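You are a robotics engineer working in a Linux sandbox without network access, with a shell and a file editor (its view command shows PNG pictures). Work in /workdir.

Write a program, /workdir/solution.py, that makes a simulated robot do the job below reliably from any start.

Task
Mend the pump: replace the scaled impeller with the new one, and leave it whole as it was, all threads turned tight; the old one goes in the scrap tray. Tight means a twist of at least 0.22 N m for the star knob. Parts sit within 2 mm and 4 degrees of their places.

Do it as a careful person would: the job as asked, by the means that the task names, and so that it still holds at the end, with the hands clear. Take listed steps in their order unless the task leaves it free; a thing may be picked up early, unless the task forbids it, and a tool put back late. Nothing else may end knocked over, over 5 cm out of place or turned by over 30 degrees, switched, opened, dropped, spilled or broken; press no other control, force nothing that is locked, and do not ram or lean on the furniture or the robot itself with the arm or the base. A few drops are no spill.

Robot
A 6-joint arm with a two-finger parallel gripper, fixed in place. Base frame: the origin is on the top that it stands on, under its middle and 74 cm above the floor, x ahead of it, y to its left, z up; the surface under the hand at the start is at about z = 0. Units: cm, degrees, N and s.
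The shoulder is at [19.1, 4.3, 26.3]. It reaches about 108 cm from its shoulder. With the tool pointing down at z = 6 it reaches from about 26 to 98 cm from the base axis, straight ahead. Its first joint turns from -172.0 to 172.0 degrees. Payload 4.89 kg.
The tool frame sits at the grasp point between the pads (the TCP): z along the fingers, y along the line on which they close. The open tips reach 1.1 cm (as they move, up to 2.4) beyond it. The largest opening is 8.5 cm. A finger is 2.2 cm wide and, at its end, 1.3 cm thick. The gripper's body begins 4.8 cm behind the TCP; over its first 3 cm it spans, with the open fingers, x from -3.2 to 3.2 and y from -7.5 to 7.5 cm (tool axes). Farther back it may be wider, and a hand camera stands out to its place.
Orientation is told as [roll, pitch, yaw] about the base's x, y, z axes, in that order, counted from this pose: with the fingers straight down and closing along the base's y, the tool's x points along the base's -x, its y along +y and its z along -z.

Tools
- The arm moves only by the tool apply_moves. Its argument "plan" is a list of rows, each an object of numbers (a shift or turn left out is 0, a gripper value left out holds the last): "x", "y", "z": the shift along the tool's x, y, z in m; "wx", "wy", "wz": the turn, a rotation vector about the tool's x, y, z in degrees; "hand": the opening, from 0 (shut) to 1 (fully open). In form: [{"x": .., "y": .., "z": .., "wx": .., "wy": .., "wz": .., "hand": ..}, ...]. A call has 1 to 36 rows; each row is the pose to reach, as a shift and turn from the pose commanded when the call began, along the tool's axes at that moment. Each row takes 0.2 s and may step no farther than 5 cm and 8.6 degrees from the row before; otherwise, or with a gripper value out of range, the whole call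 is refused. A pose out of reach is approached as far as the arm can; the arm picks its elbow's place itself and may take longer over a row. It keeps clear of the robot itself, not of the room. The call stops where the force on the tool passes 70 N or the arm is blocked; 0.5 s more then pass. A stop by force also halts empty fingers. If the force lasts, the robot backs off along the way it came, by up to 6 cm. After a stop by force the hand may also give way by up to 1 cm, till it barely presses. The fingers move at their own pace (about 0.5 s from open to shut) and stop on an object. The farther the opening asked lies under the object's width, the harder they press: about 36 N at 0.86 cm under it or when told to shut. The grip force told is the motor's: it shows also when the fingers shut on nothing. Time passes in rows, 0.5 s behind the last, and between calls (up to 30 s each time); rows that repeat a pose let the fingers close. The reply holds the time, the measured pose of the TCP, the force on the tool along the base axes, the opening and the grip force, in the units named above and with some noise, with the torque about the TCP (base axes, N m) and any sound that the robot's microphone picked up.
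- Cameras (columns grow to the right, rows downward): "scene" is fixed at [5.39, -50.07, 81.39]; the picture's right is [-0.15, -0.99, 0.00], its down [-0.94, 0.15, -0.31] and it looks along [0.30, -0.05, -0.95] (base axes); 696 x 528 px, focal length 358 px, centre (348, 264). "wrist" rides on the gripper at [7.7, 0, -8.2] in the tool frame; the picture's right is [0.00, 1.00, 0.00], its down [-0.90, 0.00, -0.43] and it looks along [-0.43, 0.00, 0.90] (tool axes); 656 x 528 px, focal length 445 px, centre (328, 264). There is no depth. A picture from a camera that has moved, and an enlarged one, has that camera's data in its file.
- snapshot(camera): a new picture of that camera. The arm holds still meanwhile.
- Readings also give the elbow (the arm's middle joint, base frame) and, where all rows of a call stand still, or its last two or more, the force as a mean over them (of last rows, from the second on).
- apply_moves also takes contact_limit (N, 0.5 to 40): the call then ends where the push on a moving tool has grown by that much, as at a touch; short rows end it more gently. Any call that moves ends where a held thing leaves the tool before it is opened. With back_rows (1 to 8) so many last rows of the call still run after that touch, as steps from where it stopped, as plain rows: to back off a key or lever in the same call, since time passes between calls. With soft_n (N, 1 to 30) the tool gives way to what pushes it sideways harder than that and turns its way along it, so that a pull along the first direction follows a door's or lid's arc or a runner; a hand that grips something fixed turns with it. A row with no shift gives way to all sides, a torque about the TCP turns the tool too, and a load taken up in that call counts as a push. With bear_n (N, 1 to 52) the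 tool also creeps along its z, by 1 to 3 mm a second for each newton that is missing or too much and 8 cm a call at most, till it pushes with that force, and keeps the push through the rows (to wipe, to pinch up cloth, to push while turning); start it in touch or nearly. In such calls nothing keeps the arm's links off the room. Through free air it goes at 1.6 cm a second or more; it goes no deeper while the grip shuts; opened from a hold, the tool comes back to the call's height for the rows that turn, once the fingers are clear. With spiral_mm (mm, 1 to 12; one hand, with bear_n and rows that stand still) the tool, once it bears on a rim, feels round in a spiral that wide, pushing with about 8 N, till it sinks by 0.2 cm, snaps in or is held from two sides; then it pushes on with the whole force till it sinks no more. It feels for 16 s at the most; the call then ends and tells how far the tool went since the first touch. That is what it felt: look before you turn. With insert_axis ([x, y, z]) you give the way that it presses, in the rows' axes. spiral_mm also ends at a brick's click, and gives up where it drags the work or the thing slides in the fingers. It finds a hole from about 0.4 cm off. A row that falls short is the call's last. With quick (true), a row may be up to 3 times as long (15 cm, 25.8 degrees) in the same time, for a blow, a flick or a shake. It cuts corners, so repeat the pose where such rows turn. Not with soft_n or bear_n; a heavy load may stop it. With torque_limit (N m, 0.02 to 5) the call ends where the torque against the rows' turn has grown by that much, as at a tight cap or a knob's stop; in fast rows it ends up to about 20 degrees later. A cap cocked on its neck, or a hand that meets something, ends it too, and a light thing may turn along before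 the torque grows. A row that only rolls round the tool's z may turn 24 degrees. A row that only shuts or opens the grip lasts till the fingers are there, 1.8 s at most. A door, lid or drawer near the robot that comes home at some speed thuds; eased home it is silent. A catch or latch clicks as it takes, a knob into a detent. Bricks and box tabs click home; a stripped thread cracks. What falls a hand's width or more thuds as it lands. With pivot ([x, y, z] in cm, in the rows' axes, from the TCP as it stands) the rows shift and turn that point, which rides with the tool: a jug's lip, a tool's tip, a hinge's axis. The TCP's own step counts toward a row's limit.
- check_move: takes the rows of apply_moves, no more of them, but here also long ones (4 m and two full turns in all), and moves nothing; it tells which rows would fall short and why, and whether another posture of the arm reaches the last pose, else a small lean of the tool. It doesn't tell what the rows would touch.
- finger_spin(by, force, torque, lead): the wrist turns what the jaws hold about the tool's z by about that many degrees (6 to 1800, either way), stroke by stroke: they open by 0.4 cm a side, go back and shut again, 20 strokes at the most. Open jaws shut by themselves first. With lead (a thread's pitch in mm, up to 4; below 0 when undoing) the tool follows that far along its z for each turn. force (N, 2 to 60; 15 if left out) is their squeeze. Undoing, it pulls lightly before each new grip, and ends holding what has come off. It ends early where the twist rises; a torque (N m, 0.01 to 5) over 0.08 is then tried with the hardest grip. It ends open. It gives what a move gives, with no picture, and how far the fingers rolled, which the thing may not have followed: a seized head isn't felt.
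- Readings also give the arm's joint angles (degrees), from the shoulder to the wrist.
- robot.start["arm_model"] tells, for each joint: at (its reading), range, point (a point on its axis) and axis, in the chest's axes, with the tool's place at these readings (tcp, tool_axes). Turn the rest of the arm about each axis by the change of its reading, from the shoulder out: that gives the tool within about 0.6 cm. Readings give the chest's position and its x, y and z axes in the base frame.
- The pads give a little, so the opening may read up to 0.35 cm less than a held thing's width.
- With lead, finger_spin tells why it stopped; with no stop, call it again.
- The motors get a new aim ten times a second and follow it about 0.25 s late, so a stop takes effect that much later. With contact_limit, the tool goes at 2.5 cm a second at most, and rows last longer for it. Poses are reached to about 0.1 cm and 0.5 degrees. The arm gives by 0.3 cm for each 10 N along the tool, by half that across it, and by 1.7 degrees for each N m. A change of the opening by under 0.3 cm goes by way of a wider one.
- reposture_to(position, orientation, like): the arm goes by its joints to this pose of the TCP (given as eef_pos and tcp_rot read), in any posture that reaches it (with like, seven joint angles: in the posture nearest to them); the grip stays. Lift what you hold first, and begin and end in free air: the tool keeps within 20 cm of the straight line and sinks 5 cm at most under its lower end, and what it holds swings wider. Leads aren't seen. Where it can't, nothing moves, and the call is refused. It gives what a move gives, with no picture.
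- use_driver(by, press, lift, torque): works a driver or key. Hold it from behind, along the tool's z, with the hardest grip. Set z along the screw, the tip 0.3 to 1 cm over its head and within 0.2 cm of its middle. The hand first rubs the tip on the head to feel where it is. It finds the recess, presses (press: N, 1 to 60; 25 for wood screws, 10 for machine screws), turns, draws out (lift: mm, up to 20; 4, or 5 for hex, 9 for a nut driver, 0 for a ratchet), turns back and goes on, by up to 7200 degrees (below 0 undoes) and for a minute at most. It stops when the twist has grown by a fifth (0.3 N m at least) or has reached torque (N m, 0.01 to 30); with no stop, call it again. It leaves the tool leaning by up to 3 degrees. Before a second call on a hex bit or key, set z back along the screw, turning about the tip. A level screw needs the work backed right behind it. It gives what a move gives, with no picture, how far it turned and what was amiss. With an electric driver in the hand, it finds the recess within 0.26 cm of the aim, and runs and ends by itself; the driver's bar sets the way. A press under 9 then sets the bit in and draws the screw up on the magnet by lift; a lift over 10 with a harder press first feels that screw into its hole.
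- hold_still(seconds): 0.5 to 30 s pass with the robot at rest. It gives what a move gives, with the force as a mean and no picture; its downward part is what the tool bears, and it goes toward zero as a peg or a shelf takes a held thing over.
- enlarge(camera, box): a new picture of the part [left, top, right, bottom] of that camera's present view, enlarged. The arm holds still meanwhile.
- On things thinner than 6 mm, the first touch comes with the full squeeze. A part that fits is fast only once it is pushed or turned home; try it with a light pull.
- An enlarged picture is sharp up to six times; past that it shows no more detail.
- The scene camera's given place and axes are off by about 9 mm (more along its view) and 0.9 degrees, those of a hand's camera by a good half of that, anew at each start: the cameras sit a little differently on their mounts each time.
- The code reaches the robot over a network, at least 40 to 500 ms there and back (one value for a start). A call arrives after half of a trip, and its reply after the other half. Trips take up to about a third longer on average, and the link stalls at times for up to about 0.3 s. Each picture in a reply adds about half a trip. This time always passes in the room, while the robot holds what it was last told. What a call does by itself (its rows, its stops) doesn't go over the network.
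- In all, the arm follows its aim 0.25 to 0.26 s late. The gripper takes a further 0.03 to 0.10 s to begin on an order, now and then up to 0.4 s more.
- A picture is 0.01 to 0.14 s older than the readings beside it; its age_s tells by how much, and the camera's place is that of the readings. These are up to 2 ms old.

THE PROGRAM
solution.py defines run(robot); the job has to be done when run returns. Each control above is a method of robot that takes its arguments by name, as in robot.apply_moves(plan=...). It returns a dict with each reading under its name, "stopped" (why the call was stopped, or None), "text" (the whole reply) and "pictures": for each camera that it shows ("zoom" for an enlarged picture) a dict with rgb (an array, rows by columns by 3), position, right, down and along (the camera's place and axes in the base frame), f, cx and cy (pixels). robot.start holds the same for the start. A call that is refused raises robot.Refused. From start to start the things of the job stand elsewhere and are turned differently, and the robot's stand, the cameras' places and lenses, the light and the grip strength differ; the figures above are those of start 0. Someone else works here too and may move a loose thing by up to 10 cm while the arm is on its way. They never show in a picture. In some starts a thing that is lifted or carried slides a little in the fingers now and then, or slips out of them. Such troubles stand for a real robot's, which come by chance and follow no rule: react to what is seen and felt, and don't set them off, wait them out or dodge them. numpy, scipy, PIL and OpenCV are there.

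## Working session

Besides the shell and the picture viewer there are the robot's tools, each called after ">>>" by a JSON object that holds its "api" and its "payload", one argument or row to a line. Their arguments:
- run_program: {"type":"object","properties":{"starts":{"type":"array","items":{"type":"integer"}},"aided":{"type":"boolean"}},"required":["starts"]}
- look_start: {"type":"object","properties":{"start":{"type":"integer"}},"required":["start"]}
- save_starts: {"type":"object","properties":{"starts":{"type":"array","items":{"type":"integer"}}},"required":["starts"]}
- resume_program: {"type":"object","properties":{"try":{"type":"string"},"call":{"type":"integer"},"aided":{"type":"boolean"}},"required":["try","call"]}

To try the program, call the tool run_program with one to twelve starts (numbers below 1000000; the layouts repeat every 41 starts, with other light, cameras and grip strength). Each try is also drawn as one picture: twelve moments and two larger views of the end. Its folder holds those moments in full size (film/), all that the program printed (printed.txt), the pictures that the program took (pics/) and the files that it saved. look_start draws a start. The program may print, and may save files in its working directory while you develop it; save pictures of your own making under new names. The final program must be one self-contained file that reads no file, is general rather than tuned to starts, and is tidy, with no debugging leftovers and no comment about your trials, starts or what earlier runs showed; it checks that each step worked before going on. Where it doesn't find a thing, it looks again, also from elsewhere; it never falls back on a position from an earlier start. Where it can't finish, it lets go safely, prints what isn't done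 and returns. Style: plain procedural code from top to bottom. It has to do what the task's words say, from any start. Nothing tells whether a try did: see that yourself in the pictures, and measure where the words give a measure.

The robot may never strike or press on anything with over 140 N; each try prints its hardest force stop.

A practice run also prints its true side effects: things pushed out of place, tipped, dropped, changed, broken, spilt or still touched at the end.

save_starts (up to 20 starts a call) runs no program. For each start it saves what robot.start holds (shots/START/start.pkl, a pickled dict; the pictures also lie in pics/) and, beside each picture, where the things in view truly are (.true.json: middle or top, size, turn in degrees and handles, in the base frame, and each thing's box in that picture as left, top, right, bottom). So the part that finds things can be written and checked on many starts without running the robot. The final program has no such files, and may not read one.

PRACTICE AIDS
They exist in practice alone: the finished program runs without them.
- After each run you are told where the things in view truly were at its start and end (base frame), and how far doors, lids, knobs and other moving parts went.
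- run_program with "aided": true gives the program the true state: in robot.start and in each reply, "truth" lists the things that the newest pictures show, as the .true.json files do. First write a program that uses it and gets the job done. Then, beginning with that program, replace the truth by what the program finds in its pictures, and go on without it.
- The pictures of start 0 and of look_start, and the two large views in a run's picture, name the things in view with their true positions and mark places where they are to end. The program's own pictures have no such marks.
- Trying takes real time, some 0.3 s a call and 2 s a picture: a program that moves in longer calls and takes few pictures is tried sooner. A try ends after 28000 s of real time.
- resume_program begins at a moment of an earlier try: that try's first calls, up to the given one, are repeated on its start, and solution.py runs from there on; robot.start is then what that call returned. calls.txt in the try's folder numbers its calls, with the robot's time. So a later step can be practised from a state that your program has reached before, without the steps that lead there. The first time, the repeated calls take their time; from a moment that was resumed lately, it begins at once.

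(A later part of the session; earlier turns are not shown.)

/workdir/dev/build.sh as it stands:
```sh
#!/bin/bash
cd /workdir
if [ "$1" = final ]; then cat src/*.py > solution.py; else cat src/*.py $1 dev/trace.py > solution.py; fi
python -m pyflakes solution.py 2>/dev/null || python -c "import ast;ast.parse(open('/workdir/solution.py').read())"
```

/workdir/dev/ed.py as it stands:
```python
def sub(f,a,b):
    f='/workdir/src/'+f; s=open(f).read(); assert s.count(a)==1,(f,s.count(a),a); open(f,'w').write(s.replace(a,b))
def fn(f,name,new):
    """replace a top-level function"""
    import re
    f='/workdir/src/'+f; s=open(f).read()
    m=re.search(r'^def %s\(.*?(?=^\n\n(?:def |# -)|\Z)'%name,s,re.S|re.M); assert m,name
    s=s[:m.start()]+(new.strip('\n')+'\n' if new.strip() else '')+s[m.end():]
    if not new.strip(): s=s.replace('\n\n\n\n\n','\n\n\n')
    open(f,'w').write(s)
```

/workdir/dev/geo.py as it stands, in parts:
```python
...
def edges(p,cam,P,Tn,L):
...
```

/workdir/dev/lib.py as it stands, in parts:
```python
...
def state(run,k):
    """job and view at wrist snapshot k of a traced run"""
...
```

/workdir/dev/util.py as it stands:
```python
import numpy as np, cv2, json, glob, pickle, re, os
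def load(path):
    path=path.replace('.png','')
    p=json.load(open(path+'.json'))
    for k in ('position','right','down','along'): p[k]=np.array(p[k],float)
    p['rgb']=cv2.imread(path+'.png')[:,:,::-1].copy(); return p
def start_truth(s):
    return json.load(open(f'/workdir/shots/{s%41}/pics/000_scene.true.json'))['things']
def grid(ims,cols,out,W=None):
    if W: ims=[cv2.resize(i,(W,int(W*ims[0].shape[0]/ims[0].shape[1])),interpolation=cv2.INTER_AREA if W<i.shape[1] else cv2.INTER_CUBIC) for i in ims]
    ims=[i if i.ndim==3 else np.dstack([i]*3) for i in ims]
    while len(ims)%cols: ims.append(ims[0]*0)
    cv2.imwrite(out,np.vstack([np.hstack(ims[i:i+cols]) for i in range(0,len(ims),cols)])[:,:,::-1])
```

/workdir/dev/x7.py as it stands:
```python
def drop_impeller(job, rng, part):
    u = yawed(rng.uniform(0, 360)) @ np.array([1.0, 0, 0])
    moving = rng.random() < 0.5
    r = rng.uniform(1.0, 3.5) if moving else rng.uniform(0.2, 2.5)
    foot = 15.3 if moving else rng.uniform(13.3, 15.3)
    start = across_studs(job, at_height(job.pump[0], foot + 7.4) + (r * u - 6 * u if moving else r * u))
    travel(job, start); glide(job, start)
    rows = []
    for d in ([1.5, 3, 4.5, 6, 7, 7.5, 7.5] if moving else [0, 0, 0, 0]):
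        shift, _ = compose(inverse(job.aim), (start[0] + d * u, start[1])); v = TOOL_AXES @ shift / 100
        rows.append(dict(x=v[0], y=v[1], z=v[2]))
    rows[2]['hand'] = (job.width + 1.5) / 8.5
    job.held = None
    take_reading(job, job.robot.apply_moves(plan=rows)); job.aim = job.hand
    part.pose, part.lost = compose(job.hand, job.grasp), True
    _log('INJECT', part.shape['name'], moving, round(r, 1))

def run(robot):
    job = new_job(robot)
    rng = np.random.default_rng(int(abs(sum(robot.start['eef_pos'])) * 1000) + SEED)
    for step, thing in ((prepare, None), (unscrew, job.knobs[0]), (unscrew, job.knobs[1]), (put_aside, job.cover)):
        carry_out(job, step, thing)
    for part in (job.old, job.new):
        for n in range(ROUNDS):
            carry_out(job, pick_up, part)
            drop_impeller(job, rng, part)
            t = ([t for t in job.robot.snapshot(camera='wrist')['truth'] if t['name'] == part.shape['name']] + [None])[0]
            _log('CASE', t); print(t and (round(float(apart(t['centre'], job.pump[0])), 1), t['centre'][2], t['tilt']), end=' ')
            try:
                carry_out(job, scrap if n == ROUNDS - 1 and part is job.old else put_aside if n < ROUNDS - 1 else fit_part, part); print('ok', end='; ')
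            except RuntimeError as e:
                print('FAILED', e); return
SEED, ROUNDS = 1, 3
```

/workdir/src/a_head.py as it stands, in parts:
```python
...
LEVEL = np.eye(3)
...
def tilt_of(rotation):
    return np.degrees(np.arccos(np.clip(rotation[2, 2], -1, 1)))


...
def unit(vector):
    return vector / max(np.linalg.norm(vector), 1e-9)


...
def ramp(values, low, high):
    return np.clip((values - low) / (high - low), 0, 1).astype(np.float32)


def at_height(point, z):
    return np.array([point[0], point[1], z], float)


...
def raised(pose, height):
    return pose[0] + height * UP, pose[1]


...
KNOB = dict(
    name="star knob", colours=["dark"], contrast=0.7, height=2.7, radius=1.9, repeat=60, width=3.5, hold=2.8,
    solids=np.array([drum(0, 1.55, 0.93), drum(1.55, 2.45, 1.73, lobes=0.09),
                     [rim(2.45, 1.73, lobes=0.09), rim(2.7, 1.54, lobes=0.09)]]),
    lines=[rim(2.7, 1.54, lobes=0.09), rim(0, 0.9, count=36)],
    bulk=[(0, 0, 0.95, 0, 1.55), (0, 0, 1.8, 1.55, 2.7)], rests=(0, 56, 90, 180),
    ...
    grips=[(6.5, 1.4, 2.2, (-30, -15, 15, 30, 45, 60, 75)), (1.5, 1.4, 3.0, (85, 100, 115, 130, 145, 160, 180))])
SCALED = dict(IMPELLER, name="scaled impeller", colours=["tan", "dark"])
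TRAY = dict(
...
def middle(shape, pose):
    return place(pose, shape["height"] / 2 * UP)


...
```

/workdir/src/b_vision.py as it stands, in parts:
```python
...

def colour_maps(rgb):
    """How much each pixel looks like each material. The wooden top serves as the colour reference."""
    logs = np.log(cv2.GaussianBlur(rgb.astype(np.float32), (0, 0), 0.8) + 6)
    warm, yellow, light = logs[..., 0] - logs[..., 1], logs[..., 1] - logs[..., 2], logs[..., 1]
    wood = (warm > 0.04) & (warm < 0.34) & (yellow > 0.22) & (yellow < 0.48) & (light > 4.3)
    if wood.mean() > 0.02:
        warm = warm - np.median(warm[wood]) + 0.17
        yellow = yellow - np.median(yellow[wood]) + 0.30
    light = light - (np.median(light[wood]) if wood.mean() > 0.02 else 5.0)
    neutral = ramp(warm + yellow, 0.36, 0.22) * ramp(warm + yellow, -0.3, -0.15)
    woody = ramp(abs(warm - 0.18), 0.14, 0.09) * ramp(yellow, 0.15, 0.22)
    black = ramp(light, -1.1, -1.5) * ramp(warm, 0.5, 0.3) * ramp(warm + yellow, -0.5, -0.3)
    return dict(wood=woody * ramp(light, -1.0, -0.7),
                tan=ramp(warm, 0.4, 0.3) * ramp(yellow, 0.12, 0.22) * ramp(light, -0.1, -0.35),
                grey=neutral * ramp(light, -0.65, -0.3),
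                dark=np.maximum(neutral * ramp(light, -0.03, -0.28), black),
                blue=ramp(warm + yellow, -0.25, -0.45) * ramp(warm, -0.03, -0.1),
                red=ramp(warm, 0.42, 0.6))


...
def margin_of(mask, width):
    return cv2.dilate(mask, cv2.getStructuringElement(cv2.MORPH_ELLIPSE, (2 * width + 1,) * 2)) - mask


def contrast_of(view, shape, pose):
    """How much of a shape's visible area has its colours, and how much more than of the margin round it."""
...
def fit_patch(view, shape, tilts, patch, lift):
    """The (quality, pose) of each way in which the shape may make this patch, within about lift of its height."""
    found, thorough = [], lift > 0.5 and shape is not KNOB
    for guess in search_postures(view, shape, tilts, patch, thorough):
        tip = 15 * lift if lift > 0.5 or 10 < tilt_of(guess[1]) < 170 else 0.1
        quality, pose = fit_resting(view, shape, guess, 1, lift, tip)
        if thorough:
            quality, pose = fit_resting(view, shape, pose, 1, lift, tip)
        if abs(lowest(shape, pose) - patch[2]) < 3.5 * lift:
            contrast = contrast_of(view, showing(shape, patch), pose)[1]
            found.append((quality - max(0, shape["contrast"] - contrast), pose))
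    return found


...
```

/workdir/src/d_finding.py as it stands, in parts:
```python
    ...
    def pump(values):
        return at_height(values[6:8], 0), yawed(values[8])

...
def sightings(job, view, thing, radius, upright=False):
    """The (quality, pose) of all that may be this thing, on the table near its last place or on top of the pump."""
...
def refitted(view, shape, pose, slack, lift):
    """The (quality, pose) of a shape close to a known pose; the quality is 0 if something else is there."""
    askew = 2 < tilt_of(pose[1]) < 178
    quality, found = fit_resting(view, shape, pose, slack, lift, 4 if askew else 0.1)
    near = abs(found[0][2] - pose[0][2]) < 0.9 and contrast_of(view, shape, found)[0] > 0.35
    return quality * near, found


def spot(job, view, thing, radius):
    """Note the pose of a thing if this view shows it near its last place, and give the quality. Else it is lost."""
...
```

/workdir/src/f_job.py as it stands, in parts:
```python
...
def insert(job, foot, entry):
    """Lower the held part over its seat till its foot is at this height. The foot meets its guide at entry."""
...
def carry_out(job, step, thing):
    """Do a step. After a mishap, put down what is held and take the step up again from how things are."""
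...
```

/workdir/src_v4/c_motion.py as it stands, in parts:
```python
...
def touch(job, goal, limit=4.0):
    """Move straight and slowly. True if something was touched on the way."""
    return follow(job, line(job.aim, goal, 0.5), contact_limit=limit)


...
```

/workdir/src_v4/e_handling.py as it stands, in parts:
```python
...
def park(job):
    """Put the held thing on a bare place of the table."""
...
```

View /tmp/m.png

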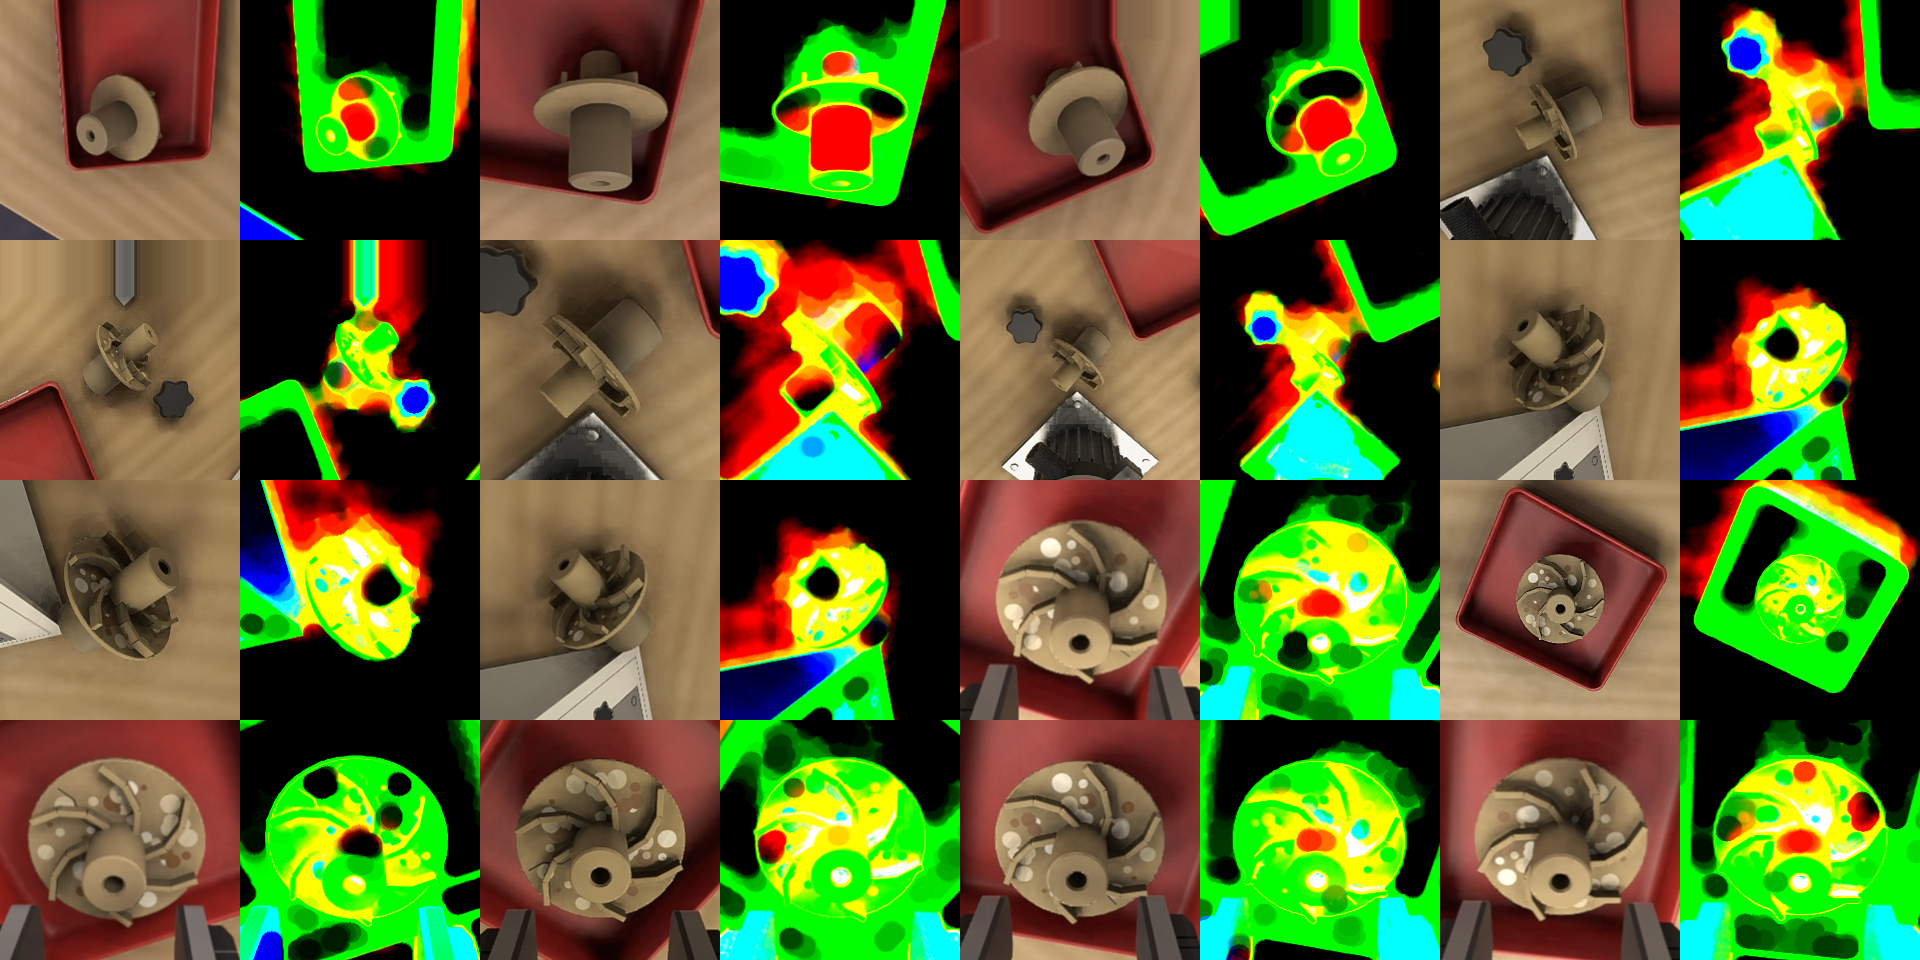

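```bash
cd /workdir; cat > dev/c4.py <<'E'
import os; os.environ['OMP_NUM_THREADS']='1'; os.environ['OPENBLAS_NUM_THREADS']='1'
import sys; sys.path.insert(0,'/workdir/dev')
import lib
from lib import *
import time
from multiprocessing import Pool
cv2.setNumThreads(1)
cases=pickle.load(open('/tmp/scaled2.pkl','rb'))
def tanmap(rgb,a,b,size):
    logs = np.log(cv2.GaussianBlur(rgb.astype(np.float32), (0, 0), 0.8) + 6)
    warm, yellow, light = logs[..., 0] - logs[..., 1], logs[..., 1] - logs[..., 2], logs[..., 1]
    wood = (warm > 0.04) & (warm < 0.34) & (yellow > 0.22) & (yellow < 0.48) & (light > 4.3)
    if wood.mean() > 0.02:
        warm = warm - np.median(warm[wood]) + 0.17
        yellow = yellow - np.median(yellow[wood]) + 0.30
    light = light - (np.median(light[wood]) if wood.mean() > 0.02 else 5.0)
    g=cv2.morphologyEx(light,cv2.MORPH_GRADIENT,np.ones((3,3)))
    busy=cv2.morphologyEx(ramp(g,0.08,0.2),cv2.MORPH_CLOSE,cv2.getStructuringElement(cv2.MORPH_ELLIPSE,(size,size)))
    return ramp(warm, 0.4, 0.3) * ramp(yellow, 0.12, 0.22) * np.minimum(1,a*busy+b*ramp(light, -0.1, -0.35))
V=[(0,1,21),(1,0,31),(0.8,0.4,21),(0.8,0.4,35),(1,0.3,27)]
def one(c):
    run,k,t=c; job,view=state(run,k); part=job.old; shape=part.shape; out=[]
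    for v in V:
        view['tan']=tanmap(view['picture']['rgb'],*v)
        part.pose=(at_height(t['centre'],0)+[2,1,0],LEVEL); part.lost=True
        job.pump=(job.pump[0]+[500,0,0],job.pump[1])
        R=sightings(job,view,part,14)
        if not R: out.append((0,9,99)); continue
        q,po=R[0]; out.append((q,np.linalg.norm(middle(shape,po)-t['centre']),tilt_of(po[1])-t['tilt']))
    return out
if __name__=='__main__':
    with Pool(2) as p: res=p.map(one,cases,1)
    ok=np.array([[e<1.2 and abs(dt)<10 for q,e,dt in r] for r in res])
    for (run,k,t),r,o in zip(cases,res,ok):
        if not o.all(): print(run[2:],k,t['tilt'],' | '.join('%.2f%s'%(q,'+' if g else '-') for (q,e,dt),g in zip(r,o)))
    print(ok.sum(0),len(ok))
E
time python dev/c4.py
```

```text
7_start0 33 0 0.00- | 0.80+ | 0.80+ | 0.80+ | 0.80+
7_start13 32 0 0.00- | 0.82+ | 0.82+ | 0.82+ | 0.82+
7_start20 34 0 0.00- | 0.76+ | 0.76+ | 0.76+ | 0.76+
7_start25 37 130 0.00- | 0.76+ | 0.75+ | 0.75+ | 0.76+
7_start25 38 130 0.63- | 0.76+ | 0.76+ | 0.76+ | 0.76+
7_start25 55 130 0.00- | 0.77+ | 0.70+ | 0.77+ | 0.77+
7_start25 83 130 0.00- | 0.68+ | 0.66+ | 0.68+ | 0.68+
7_start27 58 0 0.00- | 0.83+ | 0.83+ | 0.83+ | 0.83+
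7_start27 59 0 0.00- | 0.59- | 0.57+ | 0.57+ | 0.59-
7_start29 31 62 0.00- | 0.61- | 0.51- | 0.00- | 0.54-
7_start29 32 62 0.00- | 0.50- | 0.51- | 0.00- | 0.00-
7_start29 34 62 0.00- | 0.52- | 0.00- | 0.00- | 0.00-
7_start29 38 62 0.52- | 0.55- | 0.60- | 0.53- | 0.56-
7_start29 40 62 0.00- | 0.00- | 0.00- | 0.00- | 0.00-
7_start29 41 62 0.00- | 0.00- | 0.00- | 0.00- | 0.00-
7_start29 42 62 0.51- | 0.59- | 0.56- | 0.52- | 0.54-
7_start29 101 0 0.00- | 0.68+ | 0.71+ | 0.71+ | 0.68+
7_start29 102 0 0.00- | 0.80+ | 0.80+ | 0.81+ | 0.80+
7_start7 39 0 0.00- | 0.86+ | 0.86+ | 0.86+ | 0.86+
7_start9 33 0 0.00- | 0.84+ | 0.84+ | 0.84+ | 0.84+
8_start0 60 0 0.00- | 0.76+ | 0.76+ | 0.76+ | 0.76+
8_start0 61 0 0.00- | 0.68+ | 0.68+ | 0.68+ | 0.68+
8_start0 143 0 0.00- | 0.83+ | 0.83+ | 0.83+ | 0.83+
8_start0 166 0 0.55- | 0.61- | 0.61- | 0.61- | 0.61-
8_start16 39 0 0.00- | 0.83+ | 0.83+ | 0.83+ | 0.83+
8_start16 40 0 0.00- | 0.76+ | 0.76+ | 0.74+ | 0.76+
8_start16 178 0 0.00- | 0.74+ | 0.74+ | 0.74+ | 0.74+
8_start20 39 0 0.00- | 0.74+ | 0.74+ | 0.74+ | 0.74+
8_start20 40 0 0.00- | 0.68+ | 0.70+ | 0.00- | 0.70+
8_start25 40 0 0.00- | 0.77+ | 0.77+ | 0.77+ | 0.77+
8_start25 41 0 0.00- | 0.67+ | 0.67+ | 0.67+ | 0.67+
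8_start29 41 62 0.00- | 0.71+ | 0.00- | 0.53- | 0.61-
8_start29 42 62 0.00- | 0.71+ | 0.00- | 0.00- | 0.63+
8_start29 52 62 0.00- | 0.00- | 0.00- | 0.54+ | 0.00-
8_start29 53 62 0.00- | 0.75+ | 0.00- | 0.00- | 0.00-
8_start29 58 62 0.59+ | 0.61+ | 0.55- | 0.58+ | 0.61+
8_start29 59 62 0.00- | 0.65+ | 0.51- | 0.00- | 0.51-
8_start29 75 62 0.00- | 0.56- | 0.00- | 0.00- | 0.00-
[15 41 37 38 38] 52
real	3m30.592s
user	6m49.093s
sys	0m1.817s
```

```bash
cd /workdir; python - <<'E'
import sys; sys.path.insert(0,'dev')
from ed import *
p='b_vision.py'
sub(p,'''    """How much each pixel looks like each material. The wooden top serves as the colour reference."""
''','''    """How much each pixel looks like each material. The wooden top serves as the colour reference.

    Scale has the colour of the wood, and is told from it by its many edges."""
''')
sub(p,'''    return dict(wood=woody * ramp(light, -1.0, -0.7),
                tan=ramp(warm, 0.4, 0.3) * ramp(yellow, 0.12, 0.22) * ramp(light, -0.1, -0.35),
''','''    edges = ramp(cv2.morphologyEx(light, cv2.MORPH_GRADIENT, disc(1)), 0.07, 0.17)
    return dict(wood=woody * ramp(light, -1.0, -0.7),
                tan=ramp(warm, 0.4, 0.3) * ramp(yellow, 0.12, 0.22) * cv2.morphologyEx(edges, cv2.MORPH_CLOSE, disc(15)),
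''')
sub(p,'''def colour_maps(rgb):''','''def disc(radius):
    return cv2.getStructuringElement(cv2.MORPH_ELLIPSE, (2 * radius + 1,) * 2)


def colour_maps(rgb):''')
sub(p,'''cv2.dilate(mask, cv2.getStructuringElement(cv2.MORPH_ELLIPSE, (2 * width + 1,) * 2)) - mask''','''cv2.dilate(mask, disc(width)) - mask''')
E
python - <<'E'
s=open('/workdir/dev/c4.py').read()
a=s.index('def tanmap'); b=s.index('def one')
s=s[:a]+"V=[(['tan','dark'],0),(['tan'],0),(['tan'],1)]\n_sp=lib.search_postures\n"+s[b:]
s=s.replace("view['tan']=tanmap(view['picture']['rgb'],*v)","shape['colours']=v[0]; lib.search_postures=lambda a,b,c,d,e: _sp(a,b,c,d,e or v[1])")
s=s.replace("        job.pump=(job.pump[0]+[500,0,0],job.pump[1])\n","        job.pump=(job.pump[0]+[500,0,0],job.pump[1])\n")
open('/workdir/dev/c4.py','w').write(s)
E
time python dev/c4.py
```

```text
7_start27 59 0 0.59- | 0.58- | 0.59-
7_start29 32 62 0.53- | 0.00- | 0.61-
7_start29 34 62 0.52- | 0.52- | 0.64+
7_start29 38 62 0.67- | 0.71- | 0.72-
7_start29 40 62 0.00- | 0.00- | 0.00-
7_start29 41 62 0.54- | 0.52- | 0.55-
7_start29 42 62 0.56- | 0.57- | 0.61+
7_start29 147 0 0.68+ | 0.68+ | 0.69-
7_start9 75 0 0.54+ | 0.54+ | 0.68-
8_start0 166 0 0.61- | 0.58- | 0.60-
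8_start29 52 62 0.57- | 0.57- | 0.63+
8_start29 58 62 0.68- | 0.61+ | 0.76+
8_start29 75 62 0.58- | 0.58- | 0.79+
[41 42 44] 52
real	3m8.198s
user	6m7.785s
sys	0m0.618s
```

```bash
cd /workdir; python - <<'E'
import sys; sys.path.insert(0,'dev')
from ed import *
sub('a_head.py','colours=["tan", "dark"]','colours=["tan"]')
sub('b_vision.py','lift > 0.5 and shape is not KNOB','shape is not KNOB and len(tilts) > 1')
E
sed -i 's/Pool(4)/Pool(2)/; s/if t\[.centre.\]\[2\]>10: cases/if t["centre"][2]>10 and "sca" in t["name"]: cases/' dev/c2.py; time python dev/c2.py
cat > /tmp/t.py <<'E'
import os; os.environ['OMP_NUM_THREADS']='1'
import sys; sys.path.insert(0,'/workdir/dev')
from lib import *
import re
rows=[]
for d in sorted(glob.glob('/workdir/runs/02[78]_*')):
    L=open(d+'/log.txt').read().split('\n'); k=None; out=[]
    for l in L:
        g=re.search(r'snaps wrist w(\d+)',l)
        if g: k=int(g[1])
        if re.search(r'<(spot|refit) scaled',l) and len(out)<7:
            job,view=state(os.path.basename(d),k)
            if job.old.lost: continue
            q,po=refitted(view,SCALED,job.old.pose,0.7,0.1); out.append('%.2f/%.2f'%(q,contrast_of(view,SCALED,po)[0]))
    print(os.path.basename(d),*out)
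E
python /tmp/t.py
```

```text
start0 91 sca 52 q0.56 e0.3 dt70 rival0.56 10s BAD
start0 92 sca 52 q0.59 e0.6 dt73 rival0.57 10s BAD
start16 45 sca 71 q0.74 e1.3 dt20 rival0.52 7s BAD
start25 59 sca 53 q0.68 e2.1 dt-24 rival0.66 10s BAD
23 27 mean s 8.6
027_start0 0.62/0.96 0.83/0.93 0.87/0.79 0.81/0.94 0.65/0.95
027_start13 0.85/0.95 0.88/0.93 0.90/0.82 0.82/0.94
027_start18 0.86/0.95 0.89/0.94 0.90/0.80 0.86/0.94
027_start20 0.83/0.96 0.86/0.93 0.80/0.82
027_start25 0.77/0.94 0.89/0.93 0.83/0.79 0.75/0.74
027_start27 0.69/0.95 0.79/0.94 0.81/0.82 0.82/0.92 0.62/0.94
027_start29 0.86/0.95 0.82/0.93 0.90/0.81 0.84/0.95 0.83/0.96 0.84/0.91 0.68/0.90
027_start38
027_start7 0.83/0.94 0.86/0.93 0.90/0.84 0.87/0.94 0.83/0.94
027_start9 0.74/0.95 0.87/0.95 0.83/0.80 0.83/0.93 0.75/0.94
028_start0 0.64/0.97 0.76/0.94 0.89/0.79 0.64/0.85 0.77/0.79 0.46/0.68 0.53/0.89
028_start16 0.76/0.95 0.88/0.92 0.87/0.79 0.78/0.94 0.89/0.96 0.78/0.84 0.83/0.89
028_start20 0.77/0.96 0.88/0.93 0.85/0.81 0.79/0.95 0.81/0.93 0.85/0.80 0.73/0.89
028_start25 0.80/0.95 0.84/0.93 0.90/0.79 0.31/0.45 0.67/0.78 0.77/0.76 0.71/0.61
028_start29 0.83/0.94 0.83/0.93 0.89/0.82 0.88/0.95 0.83/0.95 0.85/0.82 0.00/0.00
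028_start9 0.72/0.95 0.86/0.95 0.84/0.81 0.33/0.78 0.38/0.68 0.31/0.75 0.51/0.94
real	1m59.070s
user	3m53.435s
sys	0m0.376s
```

```bash
cd /workdir; cat > /tmp/t.py <<'E'
import os; os.environ['OMP_NUM_THREADS']='1'; os.environ['OPENBLAS_NUM_THREADS']='1'
import sys; sys.path.insert(0,'/workdir/dev')
from lib import *
import re,time
from multiprocessing import Pool
cv2.setNumThreads(1)
cases=[]
for d in sorted(glob.glob('/workdir/runs/02[78]_*')):
    L=open(d+'/log.txt').read().split('\n'); k=None; n=0
    for l in L:
        g=re.search(r'snaps wrist w(\d+)',l)
        if g: k=int(g[1])
        g=re.search(r'<spot (scaled|new) impeller (\d+) -> (\S+) q(\S+) pose=\(\S+ \S+ (\S+) \S+ t0',l)
        if g and float(g[4])<0.78 and float(g[5])<6.3 and n<4: cases.append((os.path.basename(d),k,g[1],int(g[2]))); n+=1
def one(c):
    run,k,name,r=c; job,view=state(run,k); part=job.new if name=='new' else job.old
    if part.lost: return
    t=[t for t in job.truth if name+' imp' in t['name']]
    q0=refitted(view,part.shape,part.pose,1,0.2)[0]; t0=time.time(); q=spot(job,view,part,r)
    print(run,k,name,'q0 %.2f q %.2f'%(q0,q),middle(part.shape,part.pose).round(1),round(tilt_of(part.pose[1])),t and (t[0]['centre'],t[0]['tilt']),'%.0fs'%(time.time()-t0),flush=True)
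with Pool(2) as p: p.map(one,cases,1)
E
python /tmp/t.py
```

```text
027_start0 52 new q0 0.52 q 0.52 [ 15.5 -74.9   3.9] 0 ([15.5, -74.9, 3.5], 0) 9s
027_start0 28 scaled q0 0.64 q 0.64 [ 30.4 -65.    9.5] 0 ([30.5, -65.0, 9.4], 0) 10s
027_start0 100 scaled q0 0.65 q 0.65 [ 30.7 -47.2   4.1] 0 ([30.7, -47.3, 3.9], 0) 8s
027_start20 54 new q0 0.77 q 0.77 [ 13.7 -76.2   3.6] 0 ([13.7, -76.2, 3.5], 0) 0s
027_start18 129 new q0 0.74 q 0.74 [ 30.4 -40.    9.4] 0 ([30.5, -40.0, 9.4], 0) 10s
027_start25 40 new q0 0.22 q 0.92 [54.3 34.3  3.6] 0 ([54.4, 34.3, 3.5], 0) 3s
027_start27 58 scaled q0 0.83 q 0.83 [ 26.  -45.7   4. ] 0 ([26.0, -45.8, 3.9], 0) 0s
027_start27 67 new q0 0.65 q 0.65 [ 10.6 -44.    3.7] 0 ([10.7, -44.1, 3.5], 0) 9s
027_start27 53 scaled q0 0.70 q 0.70 [ 30.5 -64.9   9.6] 0 ([30.5, -65.0, 9.4], 0) 10s
027_start9 28 scaled q0 0.76 q 0.76 [49.9 20.4  9.5] 0 ([50.0, 20.5, 9.4], 0) 0s
027_start9 34 new q0 0.74 q 0.74 [72.4  7.7  3.6] 0 ([72.5, 7.7, 3.5], 0) 3s
027_start9 38 new q0 0.75 q 0.75 [49.9 20.5  9.5] 0 ([50.0, 20.5, 9.4], 0) 0s
027_start9 76 scaled q0 0.76 q 0.76 [29.8 23.2  4.1] 0 ([29.9, 23.2, 3.9], 0) 0s
027_start29 101 scaled q0 0.68 q 0.68 [ 42.5 -63.5   3.6] 0 ([42.5, -63.5, 3.5], 0) 9s
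028_start0 60 scaled q0 0.75 q 0.75 [ 12.4 -84.    3.5] 0 ([12.4, -84.0, 3.5], 0) 0s
028_start0 27 scaled q0 0.64 q 0.64 [ 30.4 -65.    9.5] 0 ([30.5, -65.0, 9.4], 0) 10s
028_start0 84 scaled q0 0.77 q 0.77 [ 12.3 -84.2   3.5] 0 ([12.3, -84.2, 3.5], 0) 0s
028_start16 27 scaled q0 0.77 q 0.77 [ 25.5 -60.    9.5] 0 ([25.5, -60.0, 9.4], 0) 0s
028_start0 61 scaled q0 0.67 q 0.67 [ 12.4 -83.9   3.6] 0 ([12.4, -84.0, 3.5], 0) 6s
028_start16 54 scaled q0 0.73 q 0.73 [ 29.6 -42.6   3.8] 1 ([29.8, -42.7, 3.5], 0) 3s
028_start20 34 scaled q0 0.77 q 0.77 [ 30.4 -65.    9.5] 0 ([30.4, -64.9, 9.4], 0) 0s
028_start16 40 scaled q0 0.73 q 0.73 [ 29.4 -42.    3.5] 0 ([29.4, -42.1, 3.5], 0) 6s
028_start20 40 scaled q0 0.71 q 0.71 [ 13.3 -67.1   3.6] 0 ([13.4, -67.1, 3.5], 0) 6s
028_start25 40 scaled q0 0.76 q 0.76 [37.9 12.7  3.5] 0 ([37.9, 12.7, 3.5], 0) 0s
028_start20 39 scaled q0 0.74 q 0.74 [ 13.3 -67.1   3.6] 0 ([13.4, -67.1, 3.5], 0) 9s
028_start25 54 scaled q0 0.69 q 0.69 [38.1 12.6  3.5] 0 ([38.1, 12.6, 3.5], 0) 3s
028_start25 41 scaled q0 0.65 q 0.65 [37.9 12.7  3.6] 0 ([37.9, 12.7, 3.5], 0) 7s
028_start9 27 scaled q0 0.76 q 0.76 [49.9 20.5  9.5] 0 ([50.0, 20.5, 9.4], 0) 0s
028_start25 67 new q0 0.73 q 0.73 [54.7 33.9  3.6] 0 ([54.8, 33.8, 3.5], 0) 9s
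```

```bash
cd /workdir; python - <<'E'
s=open('dev/x7.py').read()
s=s.replace('''    foot = 15.3 if moving''','''    if rng.random() < 0.35 and part is job.old:
        u = unit(at_height(job.tray.pose[0] - job.pump[0], 0)); moving = True; r = rng.uniform(5, 11)
    foot = 15.3 if moving''')
s=s.replace('''                carry_out(job, scrap if''','''                twice(job, scrap if''')
s=s.replace('''def run(robot):''','''def twice(job, step, thing):
    try:
        return step(job, thing)
    except RuntimeError as e:
        print('[%s]' % e, end=' ')
    if job.held:
        touch(job, raised(job.aim, 2.5), 20); park(job)
    step(job, thing)

def run(robot):''')
s=s.replace('for n in range(ROUNDS):','for n in range(ROUNDS - (3 if part is job.old else 2), ROUNDS):').replace('SEED, ROUNDS = 1, 3','SEED, ROUNDS = 2, 3')
open('dev/x7.py','w').write(s)
E
dev/build.sh dev/x7.py; rm -rf runs/025_*/pics runs/026_*/pics
```

```text
(no output)
```

>>> {"api": "run_program", "payload": {
  "starts": [0,9,16,29],
  "aided": true
}}

```text
start 0: the program ran to its end; ended at 959 s after 252 calls; force stops 1, the hardest at 70 N; side effects: pump scaled was dropped, not set down; picture: runs/029_start0/film.png
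truly, at the start (base frame, cm): new impeller middle [15.7, -74.1, 3.5], turned 5.0 degrees; pump cover middle [30.5, -65.0, 13.1], turned 90.0 degrees; star knob middle [30.5, -71.6, 13.4], turned 90.0 degrees; star knob middle [30.5, -58.4, 13.4], turned 90.0 degrees; scaled impeller middle [30.5, -65.0, 9.4], turned 90.0 degrees; pump scrap top [30.6, -47.4, 0.4], turned 173.0 degrees; scrap tray middle [30.6, -47.4, 1.8], turned 173.0 degrees
truly, at the end (base frame, cm): new impeller middle [13.7, -77.7, 3.0], turned -66.0 degrees; pump cover middle [11.5, -53.8, 2.5], turned 75.0 degrees; star knob middle [16.4, -40.1, 1.4], turned 45.0 degrees; leaflet middle [-9.4, -57.4, 13.3], turned 89.0 degrees; scrap tray middle [29.8, -43.7, 1.8], turned 168.0 degrees
(1.0, 12.1, 51) ok; (24.7, 3.9, 0) ok; (0.1, 9.4, 0) ok; (1.0, 12.1, 51) [the new impeller has slipped out of the fingers] FAILED the arm was stopped on its way

start 9: the program ran to its end; ended at 720 s after 148 calls; force stops 0; side effects: none; picture: runs/029_start9/film.png
truly, at the start (base frame, cm): new impeller middle [72.5, 7.7, 3.5], turned 144.0 degrees; pump cover middle [50.0, 20.5, 13.1], turned 180.0 degrees; star knob middle [56.6, 20.5, 13.3], turned 180.0 degrees; star knob middle [43.4, 20.5, 13.3], turned 180.0 degrees; pump scrap top [30.0, 23.1, 0.4], turned -147.0 degrees
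truly, at the end (base frame, cm): new impeller middle [72.5, 7.7, 3.5], turned 144.0 degrees; pump cover middle [72.0, 22.6, 2.5], turned 177.0 degrees; star knob middle [87.1, 21.6, 1.4], turned -90.0 degrees; star knob middle [83.0, 12.6, 1.4], turned 150.0 degrees; scaled impeller middle [82.1, -1.4, 3.0], turned 1.0 degrees; pump scrap top [30.0, 23.1, 0.4], turned -147.0 degrees
(0.1, 9.4, 0) ok; **options) for first in range(0, len(poses), 30))
               ~~~~^^^^^^^^^^^^^^^^^^^^^^^^^^^^^^^^^^^^^^^^^
  File "solution.py", line 622, in send
    raise RuntimeError(f"the {thing.shape['name']} has slipped out of the fingers")
RuntimeError: the scaled impeller has slipped out of the fingers

start 16: the program ran to its end; ended at 2441 s after 618 calls; force stops 0; side effects: pump scaled was dropped, not set down; picture: runs/029_start16/film.png
truly, at the start (base frame, cm): new impeller middle [28.2, -77.8, 3.5], turned -82.0 degrees; pump cover middle [25.5, -60.0, 13.1], turned 90.0 degrees; star knob middle [25.5, -66.6, 13.4], turned 90.0 degrees; star knob middle [25.5, -53.4, 13.4], turned 90.0 degrees; scaled impeller middle [25.5, -60.0, 9.4], turned 90.0 degrees; pump scrap top [14.6, -44.1, 0.4], turned 121.0 degrees
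truly, at the end (base frame, cm): new impeller middle [28.2, -77.8, 3.5], turned -82.0 degrees; pump cover middle [11.6, -77.0, 2.5], turned 75.0 degrees; star knob middle [7.4, -58.0, 1.4], turned 45.0 degrees; star knob middle [26.3, -33.8, 1.4], turned -120.0 degrees; scaled impeller middle [21.5, -49.9, 3.0], turned 62.0 degrees; pump scrap top [13.8, -42.8, 0.4], turned 122.0 degrees; scrap tray middle [13.8, -42.8, 1.8], turned 122.0 degrees; leaflet middle [-13.7, -65.5, 13.3], turned 93.0 degrees
(10.8, 3.0, 130) [the scaled impeller could not be picked up] FAILED the scaled impeller could not be picked up

start 29: the program ran to its end; ended at 837 s after 212 calls; force stops 0; side effects: none; picture: runs/029_start29/film.png
truly, at the start (base frame, cm): new impeller middle [53.4, -53.6, 3.5], turned -103.0 degrees; pump cover middle [39.2, -45.6, 13.1], turned 135.0 degrees; star knob middle [43.9, -50.3, 13.3], turned 135.0 degrees; star knob middle [34.6, -40.9, 13.3], turned 135.0 degrees; scaled impeller middle [39.2, -45.6, 9.4], turned 135.0 degrees; pump scrap top [15.1, -35.6, 0.4], turned 113.0 degrees; scrap tray middle [15.1, -35.6, 1.8], turned 113.0 degrees
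truly, at the end (base frame, cm): new impeller middle [53.7, -53.4, 3.5], turned -98.0 degrees; pump cover middle [57.2, -67.8, 2.5], turned 135.0 degrees; star knob middle [21.3, -50.8, 1.4], turned -120.0 degrees; star knob middle [29.5, -29.8, 1.4], turned -165.0 degrees; scaled impeller middle [36.1, -54.2, 3.2], turned -48.0 degrees; pump scrap top [15.1, -35.6, 0.4], turned 113.0 degrees; leaflet middle [25.3, -77.0, 13.3], turned 150.0 degrees; scrap tray middle [15.1, -35.6, 1.8], turned 113.0 degrees
(32.2, 3.7, 105) ok; (26.0, 3.0, 62) [the scaled impeller does not come up with the fingers] ok; **options) for first in range(0, len(poses), 30))
               ~~~~^^^^^^^^^^^^^^^^^^^^^^^^^^^^^^^^^^^^^^^^^
  File "solution.py", line 622, in send
    raise RuntimeError(f"the {thing.shape['name']} has slipped out of the fingers")
RuntimeError: the scaled impeller has slipped out of the fingers
```

```bash
cd /workdir; dev/E 029 150 | cut -c1-170 | head -60; n=$(grep -n "CASE {'name': 'new" runs/029_start0/log.txt | cut -d: -f1); sed -n "$n,\$p" runs/029_start0/log.txt | grep -v "snaps" | sed 's/^ *//; s/contact_limit/cl/' | cut -c1-230 | tail -42
```

```text
== 029_start0
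156: !put_aside RuntimeError('the cover does not come up with the fingers')
237: INJECT scaled impeller True 8.0
     TRUE scaled impeller [31.3, -65.5] y-118.0 t51 z6.8
     TRUE scaled impeller [31.2, -65.5] y-118.0 t51 z9.3
321: INJECT scaled impeller True 11.0
     TRUE scaled impeller [25.3, -40.7] y-60.0 t0 z2.9
     TRUE scaled impeller [30.1, -65.7] y-75.0 t0 z15.1
365: INJECT scaled impeller False 0.8
     TRUE scaled impeller [30.5, -65.0] y-109.0 t0 z8.2
     TRUE scaled impeller [30.5, -47.4] y-110.0 t0 z14.4
456: INJECT new impeller False 0.8
     TRUE new impeller [31.5, -64.9] y19.0 t51 z6.9
     TRUE new impeller [31.5, -64.9] y19.0 t51 z9.3
506: !put_aside RuntimeError('the new impeller has slipped out of the fingers')
560: !put_aside RuntimeError('the arm was stopped on its way')
== 029_start16
199: INJECT scaled impeller True 8.5
      2 681: !put_aside RuntimeError('the scaled impeller could not be picked up')
== 029_start29
198: INJECT scaled impeller False 0.4
     TRUE scaled impeller [52.3, -75.1] y142.0 t105 z-2.0
     TRUE pump cover [57.2, -67.8] y135.0 t0 z0.0 ; scaled impeller [62.5, -62.0] y-164.0 t63 z-2.5
290: INJECT scaled impeller True 2.8
     TRUE scaled impeller [31.7, -20.8] y167.0 t62 z-3.0
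     TRUE scaled impeller [23.2, -26.5] y58.0 t62 z-2.9
334: !put_aside RuntimeError('the scaled impeller does not come up with the fingers')
462: SLIP
     TRUE scaled impeller [36.1, -54.2] y-48.0 t136 z-2.3
== 029_start9
192: SLIP
196: !pick_up RuntimeError('the scaled impeller has slipped out of the fingers')
     TRUE scaled impeller [49.9, 20.5] y177.0 t1 z5.9
236: INJECT scaled impeller True 1.8
     TRUE scaled impeller [50.0, 20.6] y18.0 t0 z5.9
     TRUE scaled impeller [50.0, 20.6] y17.0 t0 z8.5
316: SLIP
     TRUE scaled impeller [82.1, -1.4] y1.0 t62 z-1.8
<sightings 3 [[0.76 (14.06 -82.42 5.19 y-85.5 t129.8@-86)] [0.73 (14.04 -82.42 5.23 y-85.6 t130.3@-86)] [0.71 (14.04 -82.43 5.22 y-85.8 t130.3@-86)]]
<spot new impeller 5 -> 0.76 q0.40 pose=(14.06 -82.42 5.19 y-85.5 t129.8@-86)
<find new impeller -> None q0.40 pose=(14.06 -82.42 5.19 y-85.5 t129.8@-86)
>take new impeller
<choose_grasp new impeller -> G(14.67 -83.43 5.52 y113.5 t22.9@14) w3.0 s130 
#234 apply 30  t905 [17.53, -83.25, 19.56] [8.3, -15.3, 165.2] F [0.1, -0.2, -0.1] Tz -0.02 w 5.23 j7 106.8 
#235 apply 14  t909 [18.36, -82.53, 19.6] [22.5, -3.7, 112.8] F [0.2, 0.2, 0.9] Tz 0.01 w 5.23 j7 161.5 
#236 apply 10 {'cl': 5} t912 [18.4, -82.52, 14.68] [22.5, -3.7, 112.8] F [-0.8, -0.5, -0.2] Tz -0.01 w 5.23 j7 161.5 
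<sightings 4 [[0.70 (13.98 -82.47 5.24 y-86.5 t130.5@-86)] [0.69 (14.29 -82.69 5.59 y-88.6 t133.8@-90)] [0.69 (13.98 -82.47 5.23 y-85.3 t130.4@-86)]]
<spot new impeller 14 -> 0.69 q0.69 pose=(13.98 -82.46 5.22 y-85.0 t130.4@-86)
#238 apply 12 {'cl': 5} t919 [16.06, -83.17, 9.33] [22.5, -3.7, 112.8] F [0.6, 0.0, -0.7] Tz -0.02 w 5.23 j7 159.7 
<refit new impeller -> True q0.64 pose=(14.00 -82.42 5.24 y-85.0 t129.7@-86)
#240 apply 8 {'cl': 5} t922 [14.58, -83.46, 5.47] [22.5, -3.7, 112.8] F [-0.4, 0.0, 0.4] Tz 0.03 w 5.23 j7 158.6 
<refit new impeller -> True q0.59 pose=(14.01 -82.45 5.23 y-84.4 t129.3@-86)
#242 apply 1 {'cl': 5} t923 [14.54, -83.47, 5.5] [22.8, -3.3, 112.8] F [0.2, -1.1, 0.7] Tz 0.01 w 5.23 j7 158.6 
#243 apply 1  t925 [14.56, -83.47, 5.54] [22.8, -3.3, 112.8] F [-0.2, 0.6, -0.2] Tz -0.01 w 3.13 j7 158.6 
TRUE new impeller [14.2, -85.2] y-1.0 t130 z-2.2
<take_hold new impeller 3.00 -> None 
#244 apply 6 {'cl': 15} t926 [14.63, -83.54, 8.02] [22.8, -3.3, 112.8] F [0.1, -0.5, -0.8] Tz 0.01 w 3.13 j7 158.7 
TRUE new impeller [14.3, -85.2] y-2.0 t130 z0.3
TRUE new impeller [14.3, -85.2] y-1.0 t130 z0.3
<check_grip -> True q0.65 grasp=(1.07 -0.03 -0.42 y-148.3 t129.9@180) part=(14.08 -82.58 7.69 y-84.3 t129.3@-86)
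<draw_up -> None 
<take -> None 
>park
<parking_place new impeller -> [13.46, -77.95, 0.0] 
#246 apply 30  t944 [15.56, -80.9, 20.93] [-26.9, -27.2, -127.5] F [0.8, 0.0, -1.2] Tz 0.03 w 3.13 j7 52.6 
TRUE new impeller [14.8, -79.9] y87.0 t150 z13.3
#247 apply 27  t950 [16.53, -77.96, 20.94] [0.0, 55.1, -0.4] F [-0.3, 0.0, -1.7] Tz 0.02 w 3.13 j7 -68.9 
TRUE new impeller [13.5, -77.9] y-79.0 t75 z15.1
<carry_over [13.46, -77.95, 0.0] -> (16.84 -77.97 2.35 y-148.3 t74.9@180) 
<is_bare [13.46, -77.95, 0.0] 3.00 -> True 
#249 apply 3  t952 [16.55, -77.79, 12.52] [0.1, 55.0, 0.0] F [0.5, 0.3, -0.9] Tz 0.01 w 3.13 j7 -69.4 
TRUE new impeller [13.5, -77.8] y-79.0 t75 z6.7
#250 apply 21 {'cl': 4.0} t957 [16.58, -78.0, 3.5] [0.0, 55.1, 0.0] F [-0.7, -0.6, 0.5] Tz 0.05 w 3.13 j7 -69.4 stopped in row 21: the force on the tool changed by as much as was asked; the commanded pose now lies on the r
TRUE new impeller [13.5, -78.0] y-79.0 t75 z-2.3
#251 apply 1  t958 [16.6, -77.9, 3.49] [0.0, 55.1, 0.0] F [0.2, -0.3, 0.5] Tz -0.03 w 4.8 j7 -69.4 
TRUE new impeller [13.7, -77.7] y-66.0 t62 z-3.0
#252 apply 3  t959 [18.75, -78.04, 5.19] [1.0, 55.2, -0.5] F [-0.5, 0.2, -0.1] Tz -0.01 w 4.8 j7 -65.3 stops so far: 1, the hardest at 70 N | stopped in row 3: the force on the tool passed its limit at 70 N (the readings are from 
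!set_down RuntimeError('the arm was stopped on its way')
!park RuntimeError('the arm was stopped on its way')
!put_aside RuntimeError('the arm was stopped on its way')
```

```bash
cd /workdir; dev/L 029_start16 CASE 75 165 | grep -v "^#[0-9]* [0-9]*  t"
```

```text
CASE {'name': 'scaled impeller' 'centre': [21.5 -49.9 3.0] 'size': [7.0 7.0 7.0] 'yaw': 62.0 'tilt': 130 'foot_top_z': [-2.2 8.3]}
>put_aside scaled impeller
>find scaled impeller
<sightings 3 [[0.76 (23.82 -50.64 5.71 y158.3 t133.3@158)] [0.75 (23.82 -50.64 5.71 y158.7 t133.3@158)] [0.73 (23.84 -50.66 5.57 y158.2 t133.1@159)]]
<sightings 3 [[0.63 (23.85 -50.61 5.59 y160.2 t133.7@160)] [0.63 (23.84 -50.59 5.63 y160.5 t133.6@160)] [0.52 (23.98 -50.70 5.27 y164.2 t129.9@164)]]
<spot scaled impeller 5 -> 0.63 q0.00 pose=(23.85 -50.61 5.59 y160.2 t133.7@160)
<sightings 21 [[0.81 (23.74 -50.73 5.68 y157.4 t133.1@157)] [0.80 (23.74 -50.73 5.67 y157.0 t133.0@157)] [0.80 (23.74 -50.73 5.67 y156.6 t132.9@157)]]
<sightings 0 []
<spot scaled impeller 5 -> 0.00 q0.00 pose=(24.50 -50.78 1.75 y162.8 t64.4@163)
<sightings 0 []
<spot scaled impeller 5 -> 0.00 q0.00 pose=(21.53 -47.62 5.74 y-100.6 t137.0@-101)
<sightings 0 []
<spot scaled impeller 5 -> 0.00 q0.00 pose=(19.78 -51.63 5.45 y36.7 t131.3@37)
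<sightings 0 []
<spot scaled impeller 5 -> 0.00 q0.00 pose=(20.39 -52.61 1.07 y79.6 t58.8@80)
<sightings 0 []
<spot scaled impeller 5 -> 0.00 q0.00 pose=(23.87 -47.77 1.28 y-134.1 t60.7@-134)
<sightings 16 [[0.80 (23.94 -50.77 5.45 y157.1 t131.6@158)] [0.79 (23.94 -50.78 5.45 y157.3 t131.3@158)] [0.78 (23.93 -50.77 5.47 y157.9 t132.1@158)]]
<sightings 4 [[0.56 (23.96 -50.79 5.40 y158.1 t131.1@158)] [0.52 (23.90 -50.69 5.53 y159.7 t134.4@160)] [0.51 (23.91 -50.68 5.53 y159.5 t134.2@160)]]
<spot scaled impeller 5 -> 0.56 q0.00 pose=(23.96 -50.79 5.40 y158.1 t131.1@158)
<sightings 3 [[0.57 (23.95 -50.65 5.52 y160.3 t134.1@160)] [0.56 (23.95 -50.65 5.52 y160.7 t134.1@160)] [0.53 (23.96 -50.64 5.53 y160.0 t133.9@161)]]
<spot scaled impeller 5 -> 0.57 q0.00 pose=(23.95 -50.65 5.52 y160.3 t134.1@160)
<sightings 0 []
<sightings 34 [[0.81 (24.05 -50.70 5.55 y158.6 t131.4@159)] [0.80 (24.05 -50.70 5.54 y158.9 t131.4@159)] [0.66 (11.13 -55.59 1.41 y47.2 t62.0@47)]]
<sightings 0 []
<spot scaled impeller 5 -> 0.00 q0.00 pose=(11.13 -55.59 1.41 y47.2 t62.0@47)
<sightings 0 []
<spot scaled impeller 5 -> 0.00 q0.00 pose=(13.86 -53.20 0.10 y-0.0 t0.0@-55)
<sightings 0 []
<spot scaled impeller 5 -> 0.00 q0.00 pose=(14.52 -51.44 5.59 y-114.5 t133.5@-114)
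<sightings 1 [[0.53 (23.84 -50.64 5.51 y160.1 t133.8@160)]]
<spot scaled impeller 5 -> 0.53 q0.00 pose=(23.84 -50.64 5.51 y160.1 t133.8@160)
<sightings 0 []
<spot scaled impeller 5 -> 0.00 q0.00 pose=(18.38 -49.29 1.61 y-6.5 t64.5@-6)
<sightings 0 []
<spot scaled impeller 5 -> 0.00 q0.00 pose=(15.24 -55.39 5.63 y138.9 t133.9@139)
<sightings 0 []
<spot scaled impeller 5 -> 0.00 q0.00 pose=(10.80 -54.63 5.31 y6.4 t129.7@7)
<sightings 0 []
<spot scaled impeller 5 -> 0.00 q0.00 pose=(14.76 -50.12 1.53 y-95.2 t63.3@-96)
<sightings 0 []
<sightings 16 [[0.90 (24.00 -50.65 5.62 y161.7 t133.2@161)] [0.89 (24.00 -50.63 5.65 y161.1 t133.8@162)] [0.88 (24.01 -50.63 5.66 y161.6 t133.8@162)]]
<sightings 13 [[0.68 (23.86 -50.84 5.37 y156.5 t130.8@156)] [0.68 (23.86 -50.83 5.38 y156.9 t130.9@156)] [0.63 (23.73 -50.55 5.14 y175.0 t127.5@175)]]
```

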